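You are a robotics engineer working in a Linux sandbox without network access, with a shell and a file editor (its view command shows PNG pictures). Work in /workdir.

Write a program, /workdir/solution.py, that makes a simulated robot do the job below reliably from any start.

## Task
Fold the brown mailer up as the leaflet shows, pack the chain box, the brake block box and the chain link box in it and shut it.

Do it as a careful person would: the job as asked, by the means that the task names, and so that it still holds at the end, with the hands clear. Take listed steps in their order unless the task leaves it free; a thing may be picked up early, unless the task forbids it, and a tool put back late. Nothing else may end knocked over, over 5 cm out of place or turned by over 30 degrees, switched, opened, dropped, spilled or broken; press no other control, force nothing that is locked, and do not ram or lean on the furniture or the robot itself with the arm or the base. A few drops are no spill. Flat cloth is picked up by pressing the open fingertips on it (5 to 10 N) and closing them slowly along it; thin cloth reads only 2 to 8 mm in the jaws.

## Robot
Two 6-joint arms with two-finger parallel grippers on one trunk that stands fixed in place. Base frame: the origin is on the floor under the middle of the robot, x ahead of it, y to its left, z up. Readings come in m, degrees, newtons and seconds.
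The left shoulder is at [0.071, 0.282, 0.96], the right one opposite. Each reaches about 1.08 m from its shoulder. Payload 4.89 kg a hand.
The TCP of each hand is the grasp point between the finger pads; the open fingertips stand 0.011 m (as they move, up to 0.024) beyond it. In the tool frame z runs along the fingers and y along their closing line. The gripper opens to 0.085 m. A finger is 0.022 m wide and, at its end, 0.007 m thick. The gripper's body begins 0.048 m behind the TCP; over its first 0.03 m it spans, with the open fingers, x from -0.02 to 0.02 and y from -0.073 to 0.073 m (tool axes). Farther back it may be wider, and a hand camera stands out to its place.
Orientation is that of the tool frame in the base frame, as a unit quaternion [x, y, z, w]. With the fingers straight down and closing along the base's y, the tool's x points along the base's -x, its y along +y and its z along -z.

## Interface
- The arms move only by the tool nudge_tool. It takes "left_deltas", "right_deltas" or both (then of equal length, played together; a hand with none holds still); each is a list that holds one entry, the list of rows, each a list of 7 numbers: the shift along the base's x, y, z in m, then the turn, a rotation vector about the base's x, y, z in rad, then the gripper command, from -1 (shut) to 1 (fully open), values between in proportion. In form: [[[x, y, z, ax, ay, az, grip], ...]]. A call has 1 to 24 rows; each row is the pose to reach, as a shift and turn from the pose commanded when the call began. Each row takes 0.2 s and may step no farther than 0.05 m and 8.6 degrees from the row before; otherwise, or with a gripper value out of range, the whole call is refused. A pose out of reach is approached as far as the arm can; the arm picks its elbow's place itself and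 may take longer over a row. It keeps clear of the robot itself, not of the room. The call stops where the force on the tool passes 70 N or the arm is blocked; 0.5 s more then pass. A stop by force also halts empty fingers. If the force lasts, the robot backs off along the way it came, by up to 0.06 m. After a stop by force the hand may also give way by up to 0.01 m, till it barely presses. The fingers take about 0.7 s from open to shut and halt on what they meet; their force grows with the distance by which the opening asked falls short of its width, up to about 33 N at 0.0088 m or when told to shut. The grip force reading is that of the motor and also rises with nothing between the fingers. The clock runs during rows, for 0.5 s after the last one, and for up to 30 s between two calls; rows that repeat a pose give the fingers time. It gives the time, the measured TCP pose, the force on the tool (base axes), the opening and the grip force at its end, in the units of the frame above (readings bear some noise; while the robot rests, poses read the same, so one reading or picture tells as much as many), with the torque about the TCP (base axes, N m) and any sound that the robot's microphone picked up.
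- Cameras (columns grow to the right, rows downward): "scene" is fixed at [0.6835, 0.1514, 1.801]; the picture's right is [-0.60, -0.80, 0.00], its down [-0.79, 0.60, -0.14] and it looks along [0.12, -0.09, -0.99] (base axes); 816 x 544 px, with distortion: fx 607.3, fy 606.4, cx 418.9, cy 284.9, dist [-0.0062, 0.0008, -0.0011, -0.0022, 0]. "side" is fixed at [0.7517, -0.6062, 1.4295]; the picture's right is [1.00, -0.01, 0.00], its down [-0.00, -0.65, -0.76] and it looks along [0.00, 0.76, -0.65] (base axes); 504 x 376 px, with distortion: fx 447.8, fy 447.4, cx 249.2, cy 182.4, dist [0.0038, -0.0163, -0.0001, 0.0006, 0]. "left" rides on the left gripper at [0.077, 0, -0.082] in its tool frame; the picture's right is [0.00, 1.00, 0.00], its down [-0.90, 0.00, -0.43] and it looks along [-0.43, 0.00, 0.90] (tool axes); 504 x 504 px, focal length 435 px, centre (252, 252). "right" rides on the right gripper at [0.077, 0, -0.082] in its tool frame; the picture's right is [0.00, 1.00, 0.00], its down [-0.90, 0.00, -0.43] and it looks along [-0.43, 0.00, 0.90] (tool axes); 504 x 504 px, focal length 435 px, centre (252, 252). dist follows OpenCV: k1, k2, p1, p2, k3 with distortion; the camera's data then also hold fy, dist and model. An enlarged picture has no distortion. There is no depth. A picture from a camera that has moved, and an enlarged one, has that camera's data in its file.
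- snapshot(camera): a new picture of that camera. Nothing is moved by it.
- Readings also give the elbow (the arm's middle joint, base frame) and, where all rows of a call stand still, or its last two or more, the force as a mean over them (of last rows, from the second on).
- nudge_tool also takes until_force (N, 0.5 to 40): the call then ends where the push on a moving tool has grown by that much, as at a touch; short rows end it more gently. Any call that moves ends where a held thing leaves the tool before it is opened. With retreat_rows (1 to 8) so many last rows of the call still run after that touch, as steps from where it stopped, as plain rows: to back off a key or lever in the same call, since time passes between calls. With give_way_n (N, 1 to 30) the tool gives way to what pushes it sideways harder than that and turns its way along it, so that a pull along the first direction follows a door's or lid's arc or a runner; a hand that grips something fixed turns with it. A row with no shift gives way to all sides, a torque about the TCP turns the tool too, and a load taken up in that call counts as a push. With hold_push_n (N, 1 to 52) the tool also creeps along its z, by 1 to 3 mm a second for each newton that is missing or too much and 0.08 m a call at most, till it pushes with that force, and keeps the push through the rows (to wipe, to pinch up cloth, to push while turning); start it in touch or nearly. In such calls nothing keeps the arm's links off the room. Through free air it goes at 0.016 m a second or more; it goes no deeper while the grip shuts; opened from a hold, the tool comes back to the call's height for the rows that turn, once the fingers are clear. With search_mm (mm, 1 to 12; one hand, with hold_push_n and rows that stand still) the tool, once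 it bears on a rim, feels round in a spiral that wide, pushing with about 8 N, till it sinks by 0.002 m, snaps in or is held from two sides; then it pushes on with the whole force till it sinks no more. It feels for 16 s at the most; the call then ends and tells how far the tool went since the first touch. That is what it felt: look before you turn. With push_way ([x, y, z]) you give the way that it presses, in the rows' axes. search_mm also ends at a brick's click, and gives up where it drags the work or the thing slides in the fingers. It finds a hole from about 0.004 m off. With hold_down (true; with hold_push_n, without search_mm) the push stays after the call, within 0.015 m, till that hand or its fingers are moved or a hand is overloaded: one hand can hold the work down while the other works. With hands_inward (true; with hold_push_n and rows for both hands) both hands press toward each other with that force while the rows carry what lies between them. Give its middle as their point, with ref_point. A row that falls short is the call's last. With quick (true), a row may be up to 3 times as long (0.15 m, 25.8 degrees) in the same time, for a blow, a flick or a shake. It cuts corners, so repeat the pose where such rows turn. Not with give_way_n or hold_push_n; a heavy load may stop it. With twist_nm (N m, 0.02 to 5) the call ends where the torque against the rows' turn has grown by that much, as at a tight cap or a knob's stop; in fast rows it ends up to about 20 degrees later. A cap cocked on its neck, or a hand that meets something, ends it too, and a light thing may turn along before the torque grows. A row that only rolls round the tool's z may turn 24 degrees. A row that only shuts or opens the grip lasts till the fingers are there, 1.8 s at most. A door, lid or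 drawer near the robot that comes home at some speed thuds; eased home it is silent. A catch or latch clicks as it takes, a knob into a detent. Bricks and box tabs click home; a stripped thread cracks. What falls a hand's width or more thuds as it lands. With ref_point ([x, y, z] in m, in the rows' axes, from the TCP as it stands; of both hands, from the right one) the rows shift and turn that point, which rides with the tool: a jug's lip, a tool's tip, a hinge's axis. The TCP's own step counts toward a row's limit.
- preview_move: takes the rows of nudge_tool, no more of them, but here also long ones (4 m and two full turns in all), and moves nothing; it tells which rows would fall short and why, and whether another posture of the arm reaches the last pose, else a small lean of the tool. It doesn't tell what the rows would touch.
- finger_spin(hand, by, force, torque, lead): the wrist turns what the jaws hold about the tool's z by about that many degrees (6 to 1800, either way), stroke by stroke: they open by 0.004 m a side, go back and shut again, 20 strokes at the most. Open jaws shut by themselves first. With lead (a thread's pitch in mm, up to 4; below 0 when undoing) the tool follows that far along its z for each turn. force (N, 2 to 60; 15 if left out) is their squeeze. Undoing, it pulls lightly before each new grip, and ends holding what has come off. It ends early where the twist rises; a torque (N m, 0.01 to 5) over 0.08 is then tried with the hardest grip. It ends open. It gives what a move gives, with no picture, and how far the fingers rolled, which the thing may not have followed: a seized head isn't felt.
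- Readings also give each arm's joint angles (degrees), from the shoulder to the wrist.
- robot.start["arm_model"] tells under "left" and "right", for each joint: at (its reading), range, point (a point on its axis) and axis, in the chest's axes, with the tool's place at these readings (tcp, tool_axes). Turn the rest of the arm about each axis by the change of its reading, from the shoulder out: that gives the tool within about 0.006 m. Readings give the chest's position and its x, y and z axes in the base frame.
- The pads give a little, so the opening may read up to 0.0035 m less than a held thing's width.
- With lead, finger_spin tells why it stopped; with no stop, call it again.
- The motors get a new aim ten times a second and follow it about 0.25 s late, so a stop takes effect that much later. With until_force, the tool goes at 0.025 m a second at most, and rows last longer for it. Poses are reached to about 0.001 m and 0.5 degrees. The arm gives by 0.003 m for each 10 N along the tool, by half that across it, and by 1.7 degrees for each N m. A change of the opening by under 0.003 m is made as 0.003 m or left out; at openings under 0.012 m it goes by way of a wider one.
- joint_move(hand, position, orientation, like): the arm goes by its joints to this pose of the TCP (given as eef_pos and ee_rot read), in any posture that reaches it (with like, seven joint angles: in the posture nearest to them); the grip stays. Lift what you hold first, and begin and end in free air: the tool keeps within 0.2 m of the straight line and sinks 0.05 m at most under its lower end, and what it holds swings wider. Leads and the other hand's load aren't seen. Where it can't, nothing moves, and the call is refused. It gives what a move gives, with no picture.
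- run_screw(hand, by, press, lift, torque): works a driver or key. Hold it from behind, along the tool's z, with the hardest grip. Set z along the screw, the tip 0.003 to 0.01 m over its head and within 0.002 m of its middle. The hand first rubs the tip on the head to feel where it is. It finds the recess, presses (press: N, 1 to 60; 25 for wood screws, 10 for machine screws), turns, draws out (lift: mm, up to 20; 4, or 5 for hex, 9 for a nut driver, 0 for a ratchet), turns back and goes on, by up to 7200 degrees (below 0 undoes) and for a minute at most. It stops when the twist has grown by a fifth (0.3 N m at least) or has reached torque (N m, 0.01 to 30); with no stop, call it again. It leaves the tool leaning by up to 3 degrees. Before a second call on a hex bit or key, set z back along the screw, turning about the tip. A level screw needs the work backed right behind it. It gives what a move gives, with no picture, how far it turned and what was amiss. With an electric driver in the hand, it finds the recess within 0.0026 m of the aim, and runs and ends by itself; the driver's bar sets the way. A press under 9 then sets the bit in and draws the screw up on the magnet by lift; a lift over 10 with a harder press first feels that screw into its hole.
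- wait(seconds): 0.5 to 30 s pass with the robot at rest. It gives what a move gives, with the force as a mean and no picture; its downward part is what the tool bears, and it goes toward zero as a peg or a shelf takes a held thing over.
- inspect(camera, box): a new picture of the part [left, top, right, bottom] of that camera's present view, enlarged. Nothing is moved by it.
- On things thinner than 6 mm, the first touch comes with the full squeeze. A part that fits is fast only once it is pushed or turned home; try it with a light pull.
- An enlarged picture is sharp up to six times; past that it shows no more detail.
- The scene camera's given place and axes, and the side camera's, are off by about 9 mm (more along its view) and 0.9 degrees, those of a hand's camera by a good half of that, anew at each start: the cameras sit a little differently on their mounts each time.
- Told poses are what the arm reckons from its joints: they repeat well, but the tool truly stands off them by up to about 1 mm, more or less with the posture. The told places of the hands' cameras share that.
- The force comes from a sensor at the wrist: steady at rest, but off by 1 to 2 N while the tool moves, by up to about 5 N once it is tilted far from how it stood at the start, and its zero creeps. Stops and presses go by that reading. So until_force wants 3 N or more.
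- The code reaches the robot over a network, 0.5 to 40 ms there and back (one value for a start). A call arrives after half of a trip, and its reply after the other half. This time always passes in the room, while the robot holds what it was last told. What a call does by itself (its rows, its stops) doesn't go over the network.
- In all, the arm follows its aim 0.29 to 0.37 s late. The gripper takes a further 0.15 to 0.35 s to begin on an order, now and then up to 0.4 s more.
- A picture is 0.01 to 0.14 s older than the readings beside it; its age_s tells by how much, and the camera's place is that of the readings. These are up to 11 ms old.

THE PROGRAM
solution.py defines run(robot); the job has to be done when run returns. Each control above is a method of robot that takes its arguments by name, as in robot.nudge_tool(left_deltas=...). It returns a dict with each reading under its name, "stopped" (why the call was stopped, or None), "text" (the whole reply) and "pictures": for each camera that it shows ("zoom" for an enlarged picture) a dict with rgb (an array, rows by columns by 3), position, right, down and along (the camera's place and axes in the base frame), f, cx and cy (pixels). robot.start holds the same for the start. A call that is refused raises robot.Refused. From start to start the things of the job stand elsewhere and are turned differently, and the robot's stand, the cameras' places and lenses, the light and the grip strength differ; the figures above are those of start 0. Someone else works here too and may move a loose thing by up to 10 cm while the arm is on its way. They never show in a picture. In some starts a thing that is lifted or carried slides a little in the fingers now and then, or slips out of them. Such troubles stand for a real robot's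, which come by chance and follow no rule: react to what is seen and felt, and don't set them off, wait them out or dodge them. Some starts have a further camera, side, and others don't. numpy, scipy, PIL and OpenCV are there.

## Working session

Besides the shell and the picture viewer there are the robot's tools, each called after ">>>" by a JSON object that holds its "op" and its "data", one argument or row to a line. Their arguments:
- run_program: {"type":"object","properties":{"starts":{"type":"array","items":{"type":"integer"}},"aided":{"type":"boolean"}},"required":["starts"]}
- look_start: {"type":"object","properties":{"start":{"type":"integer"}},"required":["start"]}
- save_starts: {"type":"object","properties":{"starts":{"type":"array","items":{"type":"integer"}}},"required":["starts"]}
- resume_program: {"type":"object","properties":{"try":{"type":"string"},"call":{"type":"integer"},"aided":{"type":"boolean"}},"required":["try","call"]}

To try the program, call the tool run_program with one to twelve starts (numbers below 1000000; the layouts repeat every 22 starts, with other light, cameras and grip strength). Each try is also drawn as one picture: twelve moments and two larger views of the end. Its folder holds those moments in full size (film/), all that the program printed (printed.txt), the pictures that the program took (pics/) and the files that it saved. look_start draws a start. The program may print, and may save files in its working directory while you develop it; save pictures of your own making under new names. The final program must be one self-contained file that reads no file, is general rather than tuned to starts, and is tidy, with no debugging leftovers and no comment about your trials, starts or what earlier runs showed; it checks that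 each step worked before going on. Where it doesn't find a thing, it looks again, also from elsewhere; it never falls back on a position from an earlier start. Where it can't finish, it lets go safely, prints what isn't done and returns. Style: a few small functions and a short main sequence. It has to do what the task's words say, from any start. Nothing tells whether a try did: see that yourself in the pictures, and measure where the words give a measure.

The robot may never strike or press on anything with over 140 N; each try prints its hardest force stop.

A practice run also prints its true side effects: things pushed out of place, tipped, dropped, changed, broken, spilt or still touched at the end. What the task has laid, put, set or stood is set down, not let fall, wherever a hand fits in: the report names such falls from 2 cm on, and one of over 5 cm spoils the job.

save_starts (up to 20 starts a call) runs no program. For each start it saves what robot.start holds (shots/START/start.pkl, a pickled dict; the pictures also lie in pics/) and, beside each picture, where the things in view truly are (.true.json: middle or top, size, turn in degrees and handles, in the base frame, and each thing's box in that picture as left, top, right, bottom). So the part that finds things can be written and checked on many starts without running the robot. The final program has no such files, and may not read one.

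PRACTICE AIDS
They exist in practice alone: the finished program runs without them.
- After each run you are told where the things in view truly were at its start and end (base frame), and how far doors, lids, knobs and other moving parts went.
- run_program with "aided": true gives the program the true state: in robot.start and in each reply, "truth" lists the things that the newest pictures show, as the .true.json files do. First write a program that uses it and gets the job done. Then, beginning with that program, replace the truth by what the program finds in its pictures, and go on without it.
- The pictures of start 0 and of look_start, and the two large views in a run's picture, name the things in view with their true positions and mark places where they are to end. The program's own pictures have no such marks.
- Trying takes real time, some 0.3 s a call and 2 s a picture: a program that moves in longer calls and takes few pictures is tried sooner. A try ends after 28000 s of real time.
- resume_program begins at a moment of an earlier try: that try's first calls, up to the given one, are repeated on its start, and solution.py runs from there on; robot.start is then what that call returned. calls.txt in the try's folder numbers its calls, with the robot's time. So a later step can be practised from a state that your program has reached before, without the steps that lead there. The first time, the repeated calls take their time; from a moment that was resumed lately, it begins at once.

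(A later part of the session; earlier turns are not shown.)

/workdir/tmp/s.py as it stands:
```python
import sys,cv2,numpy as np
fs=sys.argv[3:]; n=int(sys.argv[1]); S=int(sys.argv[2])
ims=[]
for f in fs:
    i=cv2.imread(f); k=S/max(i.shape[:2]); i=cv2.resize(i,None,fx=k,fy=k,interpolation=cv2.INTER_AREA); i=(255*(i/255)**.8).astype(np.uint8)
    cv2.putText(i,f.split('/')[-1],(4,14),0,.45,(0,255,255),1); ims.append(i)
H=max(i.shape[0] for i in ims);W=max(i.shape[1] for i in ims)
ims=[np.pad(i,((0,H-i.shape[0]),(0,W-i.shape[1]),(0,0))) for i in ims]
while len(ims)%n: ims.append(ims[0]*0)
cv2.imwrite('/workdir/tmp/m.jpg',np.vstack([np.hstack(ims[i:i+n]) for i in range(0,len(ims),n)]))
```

```bash
cd /workdir && sed -n 621,1260p solution.py
```

```text
    for bearing, span, unsure, least in ((40, 25, expected, .23), (25, 50, loose, .2), (50, 110, loose, .14)):
        rig.go(hand, lookout(hand, bearing), at())
        views = [rig.snapshot(hand), rig.close_up('scene', place(rig.pose, (20, 0, 40)), 205 + span)]
        pose, folds = fit_mailer(views, rig.pose, rig.folds, loose, unsure, span)
        if clarity(views, pose, folds) > least:
            rig.pose, rig.folds = pose, folds
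            return
    raise Failed('the mailer cannot be made out')


def pin(rig, hand, x, y, rot, force=30):
    """Hold the floor down with the shut fingers."""
    rig.go(hand, at((x, y, 45), rot, 0), at((x, y, 13)))
    rig.press(hand, force, 7, hold_down=True)
    eased = rig.aimed(hand)[0] + rig.force(hand) * (.3, .3, 0)
    rig.go(hand, *[at(eased)] * 3, hold_push_n=force, push_way=[0, 0, -1], hold_down=True)
    need(rig.force(hand)[2] > force / 2, 'the fingers do not bear on the floor of the mailer')


def pinches(rig, hand, layers):
    """Shut the fingers, and tell whether so many layers of card are between them."""
    rig.go(hand, *jaws(0, 4))
    return abs(rig.opening(hand) - layers * CARD - 1) < 2.6


def take_hold(rig, hand, part, layers, *path):
    """Pinch a part of the mailer at the end of the path; after a miss, back out, look and try again."""
    for _ in range(3):
        rig.go(hand, *path)
        if pinches(rig, hand, layers):
            return
        rig.go(hand, *path[-1:] * 3, *path[::-1])
        look(rig, hand)
    raise Failed(f'the {part} is not between the fingers')


def grip_wall(rig, hand):
    """Shut the fingers on the side wall that they straddle, and hold the box down by it."""
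    need(pinches(rig, hand, 3), f'the {hand} wall is not between the fingers')
    rig.press(hand, 14, hold_down=True)


def clamp(rig, hand):
    """Hold the box by the finished side wall on this hand's side."""
    s = SIDE[hand]
    take_hold(rig, hand, f'{hand} wall', 3, at((-70, s * 130, 120), leaning(hand, 0, 35), 30),
              at((-53, s * 90, 100)), at((-18, s * 90, 50), gap=30))
    rig.press(hand, 14, hold_down=True)


def slide_to_height(rig, hand, z):
    """Move the fingers up or down the side wall that they straddle."""
    tip = rig.tip(hand)
    rig.go(hand, at(tip), *jaws(20, 2), at((0, tip[1], z)))


def unclamp(rig, hand):
    tip = rig.tip(hand)
    rig.go(hand, at(tip), *jaws(24, 2), at(tip + (-35, 0, 55)), at(tip + (-45, SIDE[hand] * 50, 75)))


def slide_blank(rig, goal, edge):
    """Hold the blank between fingertips in two opposite notches and slide it, first sideways to clear the cartons."""
    def notches(poses, play, height):
        def notch(hand, pose):
            tip = place(pose, (diagonal * SIDE[hand] * (68.5 + play), SIDE[hand] * (148 + play), height[hand]))
            return at(unplace(rig.pose, tip), rig.frame.inv() * outreach(hand, tip) * turn(EZ, pose[2]) * DOWN, 0)
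        return {hand: [notch(hand, pose) for pose in poses] for hand in HANDS}

    diagonal = -1 if rig.pose[2] < -3 and place(rig.pose, (-80, -160, 0))[0] < edge + 15 else 1
    for z in (70, 6):
        rig.move(notches([rig.pose], 12, dict.fromkeys(HANDS, z)))
    push = {'hold_push_n': 4, 'push_way': [0, 0, -1]}
    rig.move(dict.fromkeys(HANDS, jaws(0, 5)), **push)
    on_table = {hand: rig.aimed(hand)[0][2] for hand in HANDS}
    aside = vec(rig.pose[0], max(rig.pose[1], goal[1]), rig.pose[2])
    rig.move(notches([rig.pose, *np.linspace(aside, goal, 9)], 1, on_table), speed=50, spin=15, **push)
    rig.pose = goal.copy()
    for z in (6, 80):
        rig.move(notches([goal], 8, dict.fromkeys(HANDS, z)))
    rig.move({hand: [at((-40, s * 220, 150))] for hand, s in SIDE.items()})


def workplace(rig, edge):
    """The pose in which the blank is folded: its front wall over the table's edge, and clear of the cartons' board."""
    goal = vec(edge + 76, 215, 0)
    for name in CARTONS:
        x, y, _ = place(search_carton(rig, name), rim(rectangle(-85, 85, -50, 50), 0, 10)[0]).T
        goal[1] = max(goal[1], *y + np.interp(x - goal[0], (25, 80, 160), (277, 268, 175)))
    return goal


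def place_blank(rig):
    park(rig, HANDS)
    edge = find_table_edge(rig.snapshot('scene'), rig.pose[1])
    goal = workplace(rig, edge)
    for _ in range(5):
        if (abs(goal - rig.pose) < (6, 8, 3)).all():
            return
        slide_blank(rig, goal, edge)
        look(rig, 'left')
    raise Failed('the blank does not slide to the edge of the table')


# ------------------------------------------------------------------ folding

def fold(rig, hand, panel, rest, step, *details, slack=None):
    """Repeat a folding step until the pictures show the panel resting near this angle."""
    for _ in range(3):
        step(rig, hand, *details)
        look(rig, hand, {panel: rest})
        if rig.folds[panel] * np.sign(rest) > abs(rest) - (slack or 8 + abs(rest) / 8):
            return
    raise Failed(f'the {panel} does not stay folded')


def raise_back_wall(rig, hand):
    """Tip the blank over the table's edge, get a finger under the tuck flap and swing it over."""
    def under_flap(angle):
        slip = np.interp(angle, (0, 45, 90, 130), (25, 22, 12, 0))
        return at((56.5 + 197 * cos(angle) + 13 * sin(min(angle, 90)), 59, 1.5 + 197 * sin(angle) - slip))

    place_blank(rig)
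    other, scoop = OTHER[hand], turn(EZ, 13) * leaning(hand, 62) * turn(EZ, -30)
    rig.move({hand: [at((100, 150, 120), DOWN, 0), at((250, 125, 50), scoop), at((250, 115, 26))],
              other: [at((-124, -60, 120), leaning(other, 25, 10), 0), at((-124, -30, 60)), at((-124, -30, 12))]})
    rig.go(other, at((-124, -30, -7)), speed=20)
    rig.go(hand, at((250, 59, 26)), speed=80)
    rig.move({hand: [at((252, 59, 18))], other: [at((-124, -30, 15))]}, speed=20)
    slanted = aim((1, .35, -1.1), -EX)
    rig.go(other, at((-60, -10, 60), slanted))
    pin(rig, other, -31, 0, slanted)
    rig.go(hand, *map(under_flap, (*range(20, 131, 10), 134)))
    rig.go(hand, *map(under_flap, range(130, 45, -10)))
    rig.shift(hand, EY * 160)
    rig.go(hand, at((0, 230, 200)))
    rig.go(other, at((-31, 0, 30)), at((-20, -10, 50)), at((20, -20, 50), leaning(other, 35, 5)))


def raise_front_wall(rig, hand):
    def outside(angle, radius=55):
        rot = leaning(hand, 0, np.interp(angle, (40, 100), (35, 0)))
        face = vec(-56.5, 45, 1.5) + turn(EY, angle).apply((-radius, 0, -1.5))
        return at(face + rot.apply(EX * 11), rot, 0)

    rig.go(hand, at((-160, 45, 60)), outside(10, 82), outside(-9, 82), outside(-10, 70))
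    rig.go(hand, *[outside(angle, np.interp(angle, (0, 40), (64, 55))) for angle in range(1, 142, 10)])
    rig.wait(10)
    rig.go(hand, *map(outside, (120, 100, 80, 65)), outside(60, 95))


def fold_ear(rig, hand, end):
    """Sweep an ear in past square; end is -1 for the front one and 1 for the back one."""
    s, wall = SIDE[hand], rig.folds['back wall' if end > 0 else 'front wall']
    lean = cos(wall) / sin(wall)
    behind = 82 + 38 * lean

    def sweep(x, y, swivel=0, z=18):
        z = max(z, 8 + (45.5 - x) * lean)  # the ear of a leaning wall stands off the floor
        return at((end * x, s * y, z), turn(EZ, s * end * swivel) * leaning(hand, 56 - swivel / 4), 0)

    rig.go(hand, sweep(40, 200, 0, 130), sweep(behind, 185, 0, 40), sweep(behind, 126))
    rig.go(hand, sweep(62, 126), sweep(42, 120), sweep(28, 106, 10), sweep(22, 88, 15), sweep(22, 70, 18),
           sweep(28, 55, 18), sweep(39.5 + 1.5 * end, 46, 18), speed=80)
    rig.wait(1.5)
    rig.go(hand, sweep(28, 55, 18), sweep(22, 70, 18), sweep(24, 120, 10), sweep(30, 185, 0, 40), sweep(0, 200, 0, 130))


def crease_inner_wall(rig, hand):
    """Lift the inner wall by friction on its edge, and push it over so that it stays upright."""
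    s, first = SIDE[hand], max(0, rig.folds.get(f'{hand} inner wall', 0))
    inward, flap, y = -s * EY, vec(0, s * 71, -1.5), s * (189 + 69 * cos(first))
    rig.go(hand, at((0, y, 90), aim(-EZ, inward), 0), at((0, y, 5)))
    rig.go(hand, at((0, y, -4)), until_force=3, speed=10)
    rig.go(hand, at((0, y - s * 2, rig.tip(hand)[2] + .4)))
    rig.go(hand, *[at()] * 7, hold_push_n=5, push_way=rig.frame.apply(inward).tolist())
    crease = rig.aimed(hand)[0] - turn(s * EX, first).apply(flap)

    def on_edge(angle):
        return at(crease + turn(s * EX, first + angle).apply(flap + inward * 2.5 * min(1, angle / 6)))

    def on_face(angle, radius=52):
        return at(vec(0, s * 185, 3) + turn(s * EX, angle).apply((0, s * radius, -1.5)))

    rig.go(hand, *map(on_edge, (1.5, 3, 5, 8, 12, 16, *np.arange(20, 77 - first, 5.6))))
    rig.go(hand, on_face(86, 62), on_face(95, 54), *map(on_face, np.linspace(105, 160, 6)), speed=60)
    rig.wait(8)
    rig.go(hand, on_face(130), on_face(100), on_face(70, 55), on_face(60, 100), on_face(70, 140))


def hold_back_wall(rig):
    """Pull the back wall upright by its left ear, and hold the box down by that ear."""
    def on_ear(angle, back=0, gap=0):
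        tilt, rot = turn(EY, 90 - angle), leaning('left', 0, 16)
        return at(vec(56.5, 0, 1.5) + tilt.apply(vec(-24, 90, 9) - rot.apply(EZ * back)), tilt * rot, gap)

    angle = rig.folds['back wall']
    take_hold(rig, 'left', 'left back ear', 1, at((20, 200, 130), DOWN), on_ear(angle, 85, 30),
              on_ear(angle, 30, 30), *[on_ear(angle, 30, 12)] * 2, on_ear(angle, 0, 12))
    rig.go('left', *[on_ear(a, -1) for a in np.linspace(angle, 92, 5)])
    rig.press('left', 25, 7, hold_down=True)
    look(rig, 'right', {'back wall': 90})
    need(rig.folds['back wall'] > 80, 'the back wall is not upright')


def right_front_wall(rig):
    """Push the front wall upright."""
    rig.go('right', at((-110, -120, 110), leaning('right', 20), 0), at((-110, -65, 55)), at((-70, -65, 55)))
    rig.go('right', at((-110, -65, 55)))


def raise_outer_wall(rig, hand):
    """Pinch the upright inner wall and lift the outer wall by it."""
    s = SIDE[hand]

    def pinch(angle, gap=0, back=0):
        across = 10 - .6 * angle
        crease = vec(-15, s * (93.3 + 80 * cos(angle)), 1.5 + 80 * sin(angle))
        return at(crease + turn(EX, -s * across).apply(EZ * (45 + back)), leaning(hand, across, 13), gap)

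    take_hold(rig, hand, f'{hand} inner wall', 1, pinch(0, 40, 60), pinch(0, 40))
    rig.go(hand, *map(pinch, (5, 10, 20, 30, 40, 50)), speed=40)
    rig.wait(3)
    need(rig.opening(hand) > 1.5 and abs(rig.force(hand)[1]) < 15, f'the {hand} outer wall does not come up')
    rig.go(hand, pinch(40), pinch(30))
    rig.go(hand, *jaws(30, 2), pinch(30, 30, 50))
    rig.folds.update({f'{hand} outer wall': 29, f'{hand} inner wall': 72})
    look(rig, hand)


def roll_side(rig, hand):
    """Push the outer wall upright with one finger, then squeeze the inner wall down over the ears."""
    s = SIDE[hand]

    def outer_finger(y, z, across, gap):
        rot = leaning(hand, across, 10)
        return at(vec(-8, s * y, z) - rot.apply(EY * s * gap / 2), rot, gap)

    rig.clicks = 0
    rig.go(hand, outer_finger(240, 120, 20, 58), outer_finger(225, 35, 55, 70), outer_finger(160, 28, 55, 70))
    rig.go(hand, outer_finger(140, 45, 55, 70), outer_finger(118, 57, 52, 66), outer_finger(96, 58, 45, 58), speed=100)
    rig.go(hand, outer_finger(96, 56, 30, 58), outer_finger(96, 53, 15, 56), outer_finger(96, 50, 0, 50))
    for gap in (35, 22, 14, 10, 6):
        rig.go(hand, outer_finger(min(95.5, 90 + gap / 2), 46, 0, gap), at(), speed=40)
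    rot = leaning(hand, 0, 15)
    rig.go(hand, *jaws(15, 2), at((-5, s * 89, 46), rot), at((0, s * 88.5, 14)), speed=60)
    rig.go(hand, at((0, s * 90, 13), rot, 0), *jaws(0))


def prop_front_wall(rig):
    """Let the ear go and keep the front wall upright, so that its ear is out of the wall top's way."""
    tip = rig.tip('left')
    rig.go('left', at(tip + EZ * 2), *jaws(14, 2), at(tip + (-20, 0, 82)), at((-90, 60, 90)),
           *[at((x, 60, 55)) for x in (-88, -78, -72, -68, -65)], speed=240)


def lock_side(rig, hand):
    """Press the wall's top down with the palm till its tabs click into the floor's slots."""
    for force in (38, 50):
        rig.press(hand, force)
    rig.press(hand, 45, 8, gap=20)
    for _ in range(3):
        if rig.clicks < 2:
            rig.press(hand, 52, 8, gap=0)
            rig.press(hand, 52, 8, gap=20)
    need(rig.clicks >= 2, f'the tabs of the {hand} wall do not click home')
    slide_to_height(rig, hand, 46)
    rig.folds.update({name: 90 for name in PANELS if re.search('wall|ear', name) and OTHER[hand] not in name})
    rig.loose -= {'front wall', 'back wall'}


def seat_side(rig, hand):
    """Press the first wall's top once more: it only lies flat now that the front wall stands square."""
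    slide_to_height(rig, hand, 14)
    rig.press(hand, 45, 8)
    slide_to_height(rig, hand, 46)


# ------------------------------------------------------------------ the lid

LID_CREASE = vec(57.5, 0, 74.6)
LID = 108.4


def upward(angle):
    """The direction that is tilted from straight up toward the front by this angle."""
    return vec(-sin(angle), 0, cos(angle))


def lean_lid_back(rig, hand):
    """Bend the lid back, so that its wings clear the side walls; the push is nearly in line with the holding hand."""
    s = SIDE[hand]
    arc = [at(LID_CREASE + 145 * upward(angle) - (8, s * 30, 0)) for angle in (10, 0, -10, -20, -30)]
    beside = at((0, s * 60, 240), aim((.55, -s * .65, -.55), -EX), 0)
    rig.go(hand, beside, *arc, speed=80)
    rig.wait(4)
    rig.go(hand, *arc[::-1], beside)


def crease_tuck_flap(rig, hand):
    """Slide the open fingers onto the flap from the side, pinch it and turn it in past square."""
    s, first = SIDE[hand], (rig.folds['lid'], rig.folds.get('tuck flap', 0))

    def pinch(lid, flap, y=30, gap=0):
        along = upward(lid + flap)
        return at(LID_CREASE + LID * upward(lid) + 36 * along + EY * s * y, aim(-along - .7 * s * EY, s * EY), gap)

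    take_hold(rig, hand, 'tuck flap', 1, at((0, s * 130, 260)), pinch(*first, 125, 50), pinch(*first, gap=50))
    rig.go(hand, *[pinch(*angles) for angles in np.linspace(first, (-38, 108), 11)])
    rig.wait(6)
    rig.go(hand, pinch(-30, 85), pinch(-22, 65))
    rig.go(hand, *jaws(40, 2), pinch(-22, 65, 125, 40))


def crease_wing(rig, hand):
    """Sweep one of the lid's wings in past square."""
    s, tilt = SIDE[hand], turn(EY, 4 - rig.folds['lid'])

    def sweep(out, y, swivel=0, up=40):
        return at(LID_CREASE + tilt.apply((-out, s * y, up)), tilt * turn(EZ, s * swivel) * leaning(hand, 62), 0)

    rig.go(hand, sweep(40, 200, 0, 70), sweep(-35, 185), sweep(-35, 129))
    rig.go(hand, sweep(-10, 129), sweep(5, 126), sweep(19, 118), sweep(31, 103, 10), sweep(35, 82, 15),
           sweep(35, 63, 18), sweep(28, 48, 18), sweep(16, 39, 18), speed=80)
    rig.wait(1.5)
    rig.go(hand, sweep(28, 48, 18), sweep(35, 63, 18), sweep(33, 114, 10), sweep(40, 200, 0, 70))


def shut_lid(rig, hand):
    """Straddle the fold between lid and tuck flap, steer the flap in and press the lid home."""
    s, other = SIDE[hand], OTHER[hand]
    crease = LID_CREASE + EY * s * 15

    def straddle(lid, flap, slack=0, above=0, lever=43):
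        ahead = np.clip(lid + flap - 146, 0, 25)
        across, off_lid = upward(ahead - 90), upward(lid - 90)
        front = (LID * upward(lid) + lever * upward(lid + flap)
                 + upward(lid + flap - 90) * (1.5 + above + 7 * max(0, cos(lid + flap))))
        gap = min(85, (1.5 - front @ off_lid) / (across @ off_lid) + slack)
        return at(crease + front + across * gap / 2, aim(-upward(ahead), s * EY), gap)

    def on_lid(lid, ahead):
        rear = 66 * upward(lid) + 1.5 * upward(lid - 90)
        return at(crease + rear - upward(ahead - 90) * 42.5, aim(-upward(ahead), s * EY), 85)

    lid, flap = rig.folds['lid'], rig.folds['tuck flap']
    clear = at((-110, -s * 70, 70), aim((.55, s * .65, -.55), -EX), 0)
    rig.go(other, clear, at((-80, -s * 20, 36)), at((-68, -s * 20, 36)))  # keeps the box from sliding
    if lid < 60:
        rig.go(hand, at((20, s * 150, 270)), straddle(lid, flap, 50, 35), straddle(lid, flap, 50, 4))
        rig.go(hand, straddle(lid - 2, 72, 50), straddle(lid, 85, 50), straddle(max(lid, -8), 100, 40),
               straddle(max(lid, 5), 112, 25), straddle(max(lid, 8), 112), speed=25)
        rig.go(hand, *[straddle(max(lid, angle), 115) for angle in (20, 30, 40, 50, 57)], straddle(64, 113),
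               straddle(72, 105, lever=30), speed=25)
    else:
        rig.go(hand, on_lid(64, 25))
    rig.go(hand, on_lid(74, 18), on_lid(80, 10), on_lid(86, 4), on_lid(92, 0), speed=15)
    rig.shift(hand, EZ * (LID_CREASE[2] - rig.tip(hand)[2]))  # makes up for the arm's give
    rig.wait(3)
    rig.shift(hand, EZ * 60)
    rig.go(other, clear, lookout(other, 40))
    rig.folds['tuck flap'] = 90


# ------------------------------------------------------------------ packing

OVER_CARTONS, OVER_WALLS = 48, 98  # heights of the fingertips while they carry
HAND_ROOM = 240  # this far beside the box's middle, the open hand clears the lid's wing


def slide_box(rig, hand, distance):
    """Slide the box to the left by the wall that the hand clamps."""
    rig.go(hand, at(rig.tip(hand)))
    rig.shift(hand, rig.frame.inv().apply(EY * distance), speed=60)
    rig.pose = rig.pose + EY * distance
    rig.press(hand, 15, hold_down=True)


def out_of_reach(rig):
    """By how much the box stands too far left for the right hand to reach into it."""
    x, y = rig.pose[:2] - ARM_AXIS['right']
    return max(0, y - np.sqrt(880 ** 2 - x ** 2))


def search_carton(rig, name):
    """Rough pose of a carton: from overhead, else by the hand's camera from two sides, at last round where it was."""
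    last_place = place(rig.pose, rig.tip('right'))[:2], 180
    for lean, (middle, radius), least in ((None, RIGHT_REACH, .8), ((10, 25), RIGHT_REACH, .8),
                                          ((35, 0), RIGHT_REACH, .72), ((10, 10), last_place, .3)):
        if lean:
            rot = rig.frame.inv() * leaning('right', *lean)
            rig.go('right', viewpoint(unplace(rig.pose, vec(*middle, TABLE)), rot, 350 + radius / 2), at())
        else:
            park(rig, ['right'])
        pose, score = find_carton(rig.snapshot('right' if lean else 'scene'), name, BOARD, middle, radius, 3)
        if score > least:
            return pose
    raise Lost(f'the {name} is not in sight')


def spot_carton(rig, name, levels):
    """Pose, match and level of a carton that lies under the right hand."""
    view, below = rig.snapshot('right'), place(rig.pose, rig.tip('right'))
    return max(((*find_carton(view, name, level, below, 60, 1.5), level) for level in levels),
               key=lambda found: found[1])


def footprint(rig, name, pose):
    """Points round a carton, in the mailer's frame."""
    length, width, _ = CARTONS[name][0]
    return unplace(rig.pose, place(pose, rim(rectangle(-length / 2, length / 2, -width / 2, width / 2), 0, 5)[0]))


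def in_mailer(rig, name, pose):
    return within(PANELS['floor'][3], footprint(rig, name, pose), 5).all()


def over_carton(rig, pose, height, gap=None):
    """The waypoint at this height on the way down to a carton."""
    rot = rig.frame.inv() * outreach('right', pose) * turn(EZ, (pose[2] + 70) % 180 - 70) * DOWN
    fingers = rot.apply(EZ)
    return at(unplace(rig.pose, place(pose, EZ * 18)) + fingers * (height - 18) / fingers[2], rot, gap)


def shove_carton(rig, name, pose, axis, distance, height=BOARD + 6):
    """Push a carton lengthwise (axis 0) or crosswise (1) toward the middle of the reach; gives its new pose."""
    way = turn(EZ, pose[2] + 90 * axis).apply(EX)
    way *= np.copysign(1, way[:2] @ (RIGHT_REACH[0] - pose[:2]))
    behind = pose - way * (CARTONS[name][0][axis] / 2 + 10)
    start, end = behind - way * 12, behind + way * distance
    rig.go('right', over_carton(rig, pose, height + 45), over_carton(rig, start, height + 45, 0), *jaws(0))
    rig.go('right', over_carton(rig, start, height), until_force=4, speed=22)
    rig.go('right', over_carton(rig, end, max(height, rig.tip('right')[2] + 1)), speed=40)
    rig.go('right', over_carton(rig, end - way * 8, height + 45))
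    return pose + way * distance


def close_in(rig, name, pose):
    """Bring the open fingers just over a carton, looking on the way; gives its pose and level."""
    levels = 0, BOARD, 18, BOARD + 18
    rig.go('right', over_carton(rig, pose, BOARD + 100, CARTONS[name][0][1] + 20), at())
    pose, score, level = spot_carton(rig, name, levels)
    need(score > .3, f'the {name} is not under the hand', Lost)
    if score < .8 or not rig.go('right', over_carton(rig, pose, level + 34), at(), until_force=5, speed=24):
        shove_carton(rig, name, pose, 1, 50, 36)  # topples one that stands on edge
        raise Lost(f'the {name} does not lie flat')
    pose, score, level = spot_carton(rig, name, levels)
    need(score > .8, f'the {name} has moved', Lost)
    rig.go('right', over_carton(rig, pose, level + 30))
    return pose, level


def pick_carton(rig, name, pose, clearance):
    """Feel for what the carton lies on, grip it this far above that and lift it; gives where it lay."""
    def slant():
        return abs(rig.rot['right'].apply(EY)[2])

    too_near = min(footprint(rig, name, pose)[:, 1].mean() + HAND_ROOM, 130 - out_of_reach(rig))
    if too_near > 15:
        slide_box(rig, 'left', too_near)
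    pose, level = close_in(rig, name, pose)
    if slant() > sin(9.5):
        too_far = np.linalg.norm(pose[:2] - ARM_AXIS['right']) - 910
        pose, level = close_in(rig, name, shove_carton(rig, name, pose, 1, too_far))
    rig.go('right', over_carton(rig, pose, level if level > BOARD else -3), until_force=4, speed=18)
    tip, raised = rig.tip('right'), slant() * rig.gap['right'] / 2
    if tip[2] - raised > max(level, BOARD) + 5:
        shove_carton(rig, name, pose, 0, 85)
        raise Lost(f'the fingers had no room round the {name}')
    height = min(tip[2] - raised, level) + clearance - .4 * raised
    rig.go('right', at((*tip[:2], max(tip[2] + 1.5, height))), *jaws(CARTONS[name][0][1] - 4, 4))
    rig.loaded = True
    rig.go('right', over_carton(rig, pose, OVER_CARTONS), speed=100)
    return pose


def carry_route(rig, yaw):
    """Waypoints from where a carton was lifted, low and round the lid's right wing, to over the mailer."""
    (x, y, z), rot, _ = rig.aimed('right')
    return [at((x, min(y, -245), z), rot), at((10, -245, z), turn(EZ, yaw) * DOWN),
            at((-4, -185, OVER_WALLS)), at((-4, -10, OVER_WALLS))]


def set_down(rig, spot):
    """Lower the carton till it is borne and let it go; False if something stops it well above the spot."""
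    above = rig.aimed('right')[0]
    rig.go('right', spot, until_force=8, speed=22)
    if rig.tip('right')[2] < min(spot[0][2] + 30, 55):
        rig.loaded = False
        rig.go('right', at(rig.tip('right')), *jaws(rig.opening('right') + 6, 4))
    rig.go('right', at(above), at(), speed=100)
    return not rig.loaded


def lay_in_mailer(rig, name, origin, level, yaw):
    """Carry the held carton into the mailer; if there is no room for it, put it back."""
    if out_of_reach(rig) > 40:
        rig.shift('right', EY * min(0, -320 - rig.tip('right')[1]))
        slide_box(rig, 'left', -out_of_reach(rig))
    route = carry_route(rig, yaw)
    rig.go('right', *route)
    if not set_down(rig, at((0, -10, level))):
        rig.go('right', *route[::-1], over_carton(rig, origin, OVER_CARTONS))
        need(set_down(rig, over_carton(rig, origin, 0)), f'the {name} cannot be set down')
    pose, score, _ = spot_carton(rig, name, [level])
    need(score > .7 and in_mailer(rig, name, pose), f'the {name} is not seen in the mailer', Lost)


def leave_mailer(rig):
    """Raise the right hand and take it out from under the lid."""
    x, y, z = rig.aimed('right')[0]
    rig.go('right', at((.9 * x, y, max(z, 118))), at((.9 * x - 20, min(y, -170), max(z, 125))))


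def pack(rig, name, level, yaw, clearance):
    """Lay a carton in the mailer at this level, finding it anew whenever it was moved or has slipped."""
    for _ in range(8):
        try:
            pose = search_carton(rig, name)
            if not in_mailer(rig, name, pose):
                lay_in_mailer(rig, name, pick_carton(rig, name, pose, clearance), level, yaw)
            return
        except Lost as trouble:
            print(f'Looking again: {trouble}.')
        finally:
            leave_mailer(rig)
    raise Failed(f'the {name} is not packed')


# -------------------------------------------------------------- the sequence

def raise_ends(rig):
    fold(rig, 'left', 'back wall', 55, raise_back_wall)
    pin(rig, 'right', 25, -20, leaning('right', 35, 5))
    fold(rig, 'left', 'front wall', 80, raise_front_wall)


def fold_ears(rig):
    """Each hand folds the ears on its side and creases its inner wall, while the other holds the floor down."""
    for hand in HANDS:
        fold(rig, hand, f'{hand} front ear', 90, fold_ear, -1)
        fold(rig, hand, f'{hand} back ear', 90, fold_ear, 1)
        fold(rig, hand, f'{hand} inner wall', 89, crease_inner_wall)
        rig.shift(OTHER[hand], EZ * 100)
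        if hand == 'left':
            rig.move({'left': [at((-30, 150, 130), leaning('left', 20), 0)], 'right': [at((0, -190, 120))]})
            rig.go('left', at((0, 10, 110)))
            pin(rig, 'left', 0, 8, leaning('left', 20))
        look(rig, 'right')


def lock_sides(rig):
    hold_back_wall(rig)
    fold(rig, 'right', 'lid', -15, lean_lid_back)
    right_front_wall(rig)
    raise_outer_wall(rig, 'right')
    roll_side(rig, 'right')
    rig.press('right', 30, hold_down=True)
    prop_front_wall(rig)
    lock_side(rig, 'right')
    grip_wall(rig, 'right')
    rig.go('left', at((-95, 60, 55)))
    look(rig, 'left')
    raise_outer_wall(rig, 'left')
    roll_side(rig, 'left')
    lock_side(rig, 'left')
    seat_side(rig, 'right')
    grip_wall(rig, 'right')
    unclamp(rig, 'left')


def change_hands(rig, holder):
    clamp(rig, holder)
    unclamp(rig, OTHER[holder])
    look(rig, OTHER[holder])


def pack_cartons(rig):
    slide_box(rig, 'right', -out_of_reach(rig))
    look(rig, 'left')
    change_hands(rig, 'left')
    pack(rig, 'chain box', CARD, 90, 9.5)
    pack(rig, 'brake block box', CARD + 18, 0, 2)
    pack(rig, 'chain link box', CARD + 36, 0, 2)
    look(rig, 'right')


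def shut_mailer(rig):
    fold(rig, 'right', 'right wing', 94, crease_wing, slack=6)
    change_hands(rig, 'right')
    fold(rig, 'left', 'tuck flap', 61, crease_tuck_flap)
    fold(rig, 'left', 'left wing', 94, crease_wing, slack=6)
    unclamp(rig, 'right')
    look(rig, 'right')
    fold(rig, 'left', 'lid', 90, shut_lid, slack=6)


def let_go(rig):
    """Set down what is carried, open the fingers and take both hands clear."""
    def release(hand):
        rig.sync(hand)
        if rig.loaded:
            set_down(rig, at(rig.tip(hand) * (1, 1, 0)))
        rig.go(hand, at(rig.tip(hand)), *jaws(min(85, rig.opening(hand) + 15)))

    def back_out(hand):
        rig.shift(hand, -rig.aimed(hand)[1].apply(EZ * 70), speed=80)

    def rise(hand):
        x, y, z = rig.tip(hand)
        rig.go(hand, at((min(x, 0), y, max(z, 240))), speed=100)

    for hand in reversed(HANDS):
        for move in (release, back_out, rise) if rig.tip(hand)[2] < 280 else ():
            with contextlib.suppress(Failed, rig.robot.Refused):
                move(hand)
        with contextlib.suppress(Failed, rig.robot.Refused):
            park(rig, [hand])


STAGES = {'finding the mailer': survey,
          'raising its front and back walls': raise_ends,
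          'folding its ears in': fold_ears,
          'locking its side walls': lock_sides,
          'packing the three boxes': pack_cartons,
          'shutting the lid': shut_mailer}


def run(robot):
    rig, left_to_do = Rig(robot), list(STAGES)
    try:
        while left_to_do:
            STAGES[left_to_do[0]](rig)
            left_to_do.pop(0)
        print('The mailer is folded, packed and shut.')
    except Exception as trouble:
        print(f"Stopped: {trouble}. Not done: {', '.join(left_to_do)}.")
    let_go(rig)
```

```bash
cd /workdir && R=runs/108_start209; head -c 600 $R/calls.txt; echo; grep -n -i -E "held thing|thud|left the" $R/calls.txt | cut -c1-260; ls $R/pics/*.png | sed -n '40,75p' | xargs -n1 basename | tr '\n' ' '; for s in 193 198; do echo; echo $s; grep -n -i -E "held thing|thud|left the" runs/107_start$s/calls.txt | cut -c1-260; done
```

```text
1 1.9 s nudge_tool
2 1.9 s snapshot
3 2.9 s inspect
4 5.4 s nudge_tool
5 5.4 s snapshot
6 8.4 s nudge_tool
7 8.4 s snapshot
8 11.8 s nudge_tool
9 11.8 s snapshot
10 16.5 s nudge_tool
11 16.5 s snapshot
12 19.6 s nudge_tool
13 23.3 s nudge_tool
14 23.3 s snapshot
15 26.0 s nudge_tool
16 26.0 s snapshot
17 29.3 s nudge_tool
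18 30.9 s nudge_tool
19 30.9 s snapshot
20 31.8 s nudge_tool
21 31.8 s snapshot
22 33.2 s nudge_tool
23 33.3 s snapshot
24 34.9 s nudge_tool
25 34.9 s snapshot
26 40.4 s nudge_tool
27 41.7 s nudge_tool
28 43.4 s nudge_tool
29 47.9 s nudge_tool
30 48.7 s nudge_tool
31 50.0 s n
161_zoom.png 167_right.png 168_zoom.png 179_right.png 180_zoom.png 204_left.png 205_zoom.png 213_left.png 214_zoom.png 242_left.png 243_zoom.png 250_right.png 251_zoom.png 253_scene.png 255_right.png 257_right.png 267_right.png 270_scene.png 272_right.png 274_right.png 281_scene.png 283_right.png 285_right.png 295_right.png 298_scene.png 300_right.png 302_right.png 312_right.png 315_right.png 316_zoom.png 322_right.png 323_zoom.png 330_left.png 331_zoom.png 339_left.png 340_zoom.png 
193

198
```

```bash
cd /workdir && R=runs/108_start209; sed -n '268,284p' $R/calls.txt; P=$R/pics; python3 tmp/s.py 3 420 $P/270_scene.png $P/272_right.png $P/274_right.png $P/281_scene.png $P/283_right.png $P/312_right.png
```

```text
268 594.6 s nudge_tool
269 596.2 s nudge_tool
270 597.7 s nudge_tool
271 597.7 s snapshot
272 600.1 s nudge_tool
273 602.6 s nudge_tool
274 602.6 s snapshot
275 602.7 s inspect
276 608.5 s nudge_tool
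277 612.0 s nudge_tool
278 614.0 s wait
279 617.2 s nudge_tool
280 620.2 s nudge_tool
281 620.2 s snapshot
282 620.3 s inspect
283 625.5 s nudge_tool
284 627.6 s nudge_tool
```

View /workdir/tmp/m.jpg

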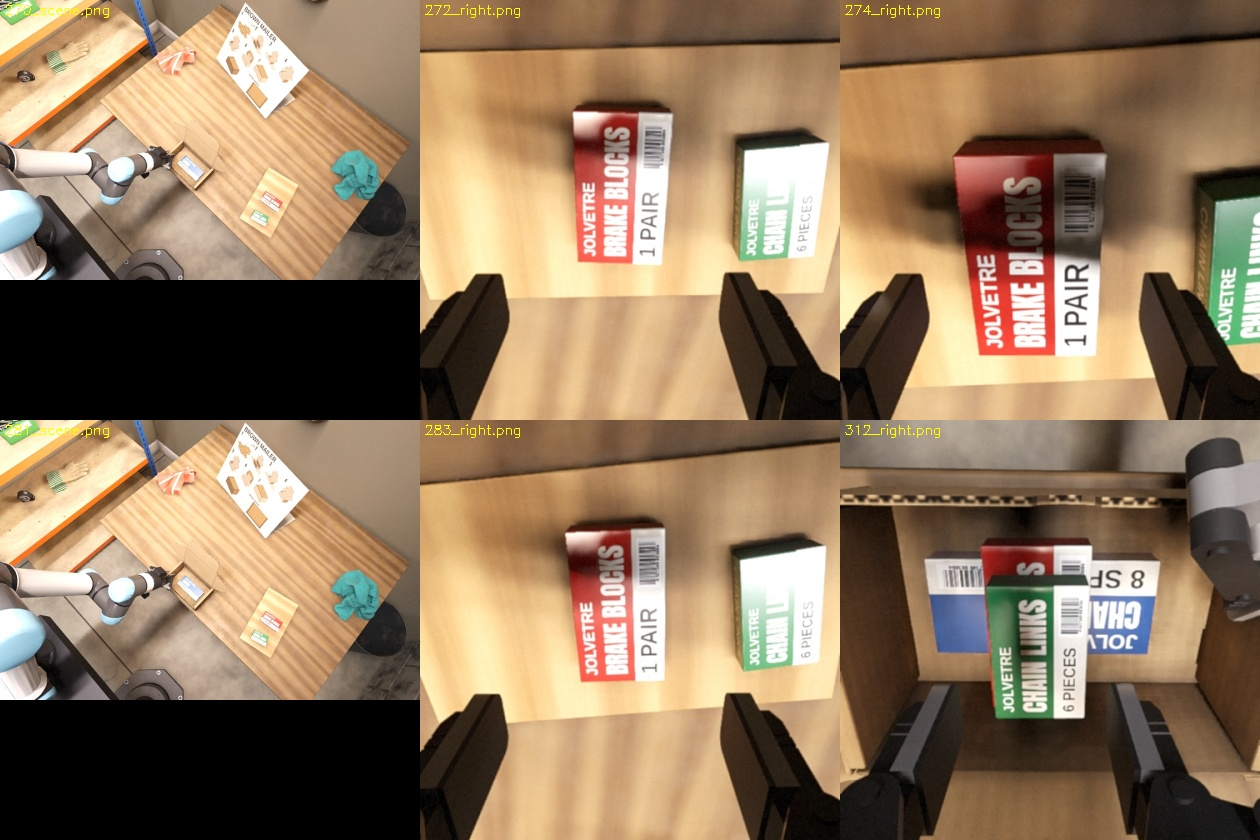

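```bash
cd /workdir && cmp solution.py tmp/final_e.py && cmp solution.py runs/108_start211/solution.py && cmp solution.py runs/107_start190/solution.py && echo "solution.py is the tested build"; grep -n -E "open\(|truth|pickle|imwrite|\.save|np\.load" solution.py || echo "no file access or truth use"; cat runs/107_*/printed.txt runs/108_*/printed.txt | sort | uniq -c
```

```text
solution.py is the tested build
no file access or truth use
      4 Looking again: the carton is not in the fingers.
     22 The mailer is folded, packed and shut.
```

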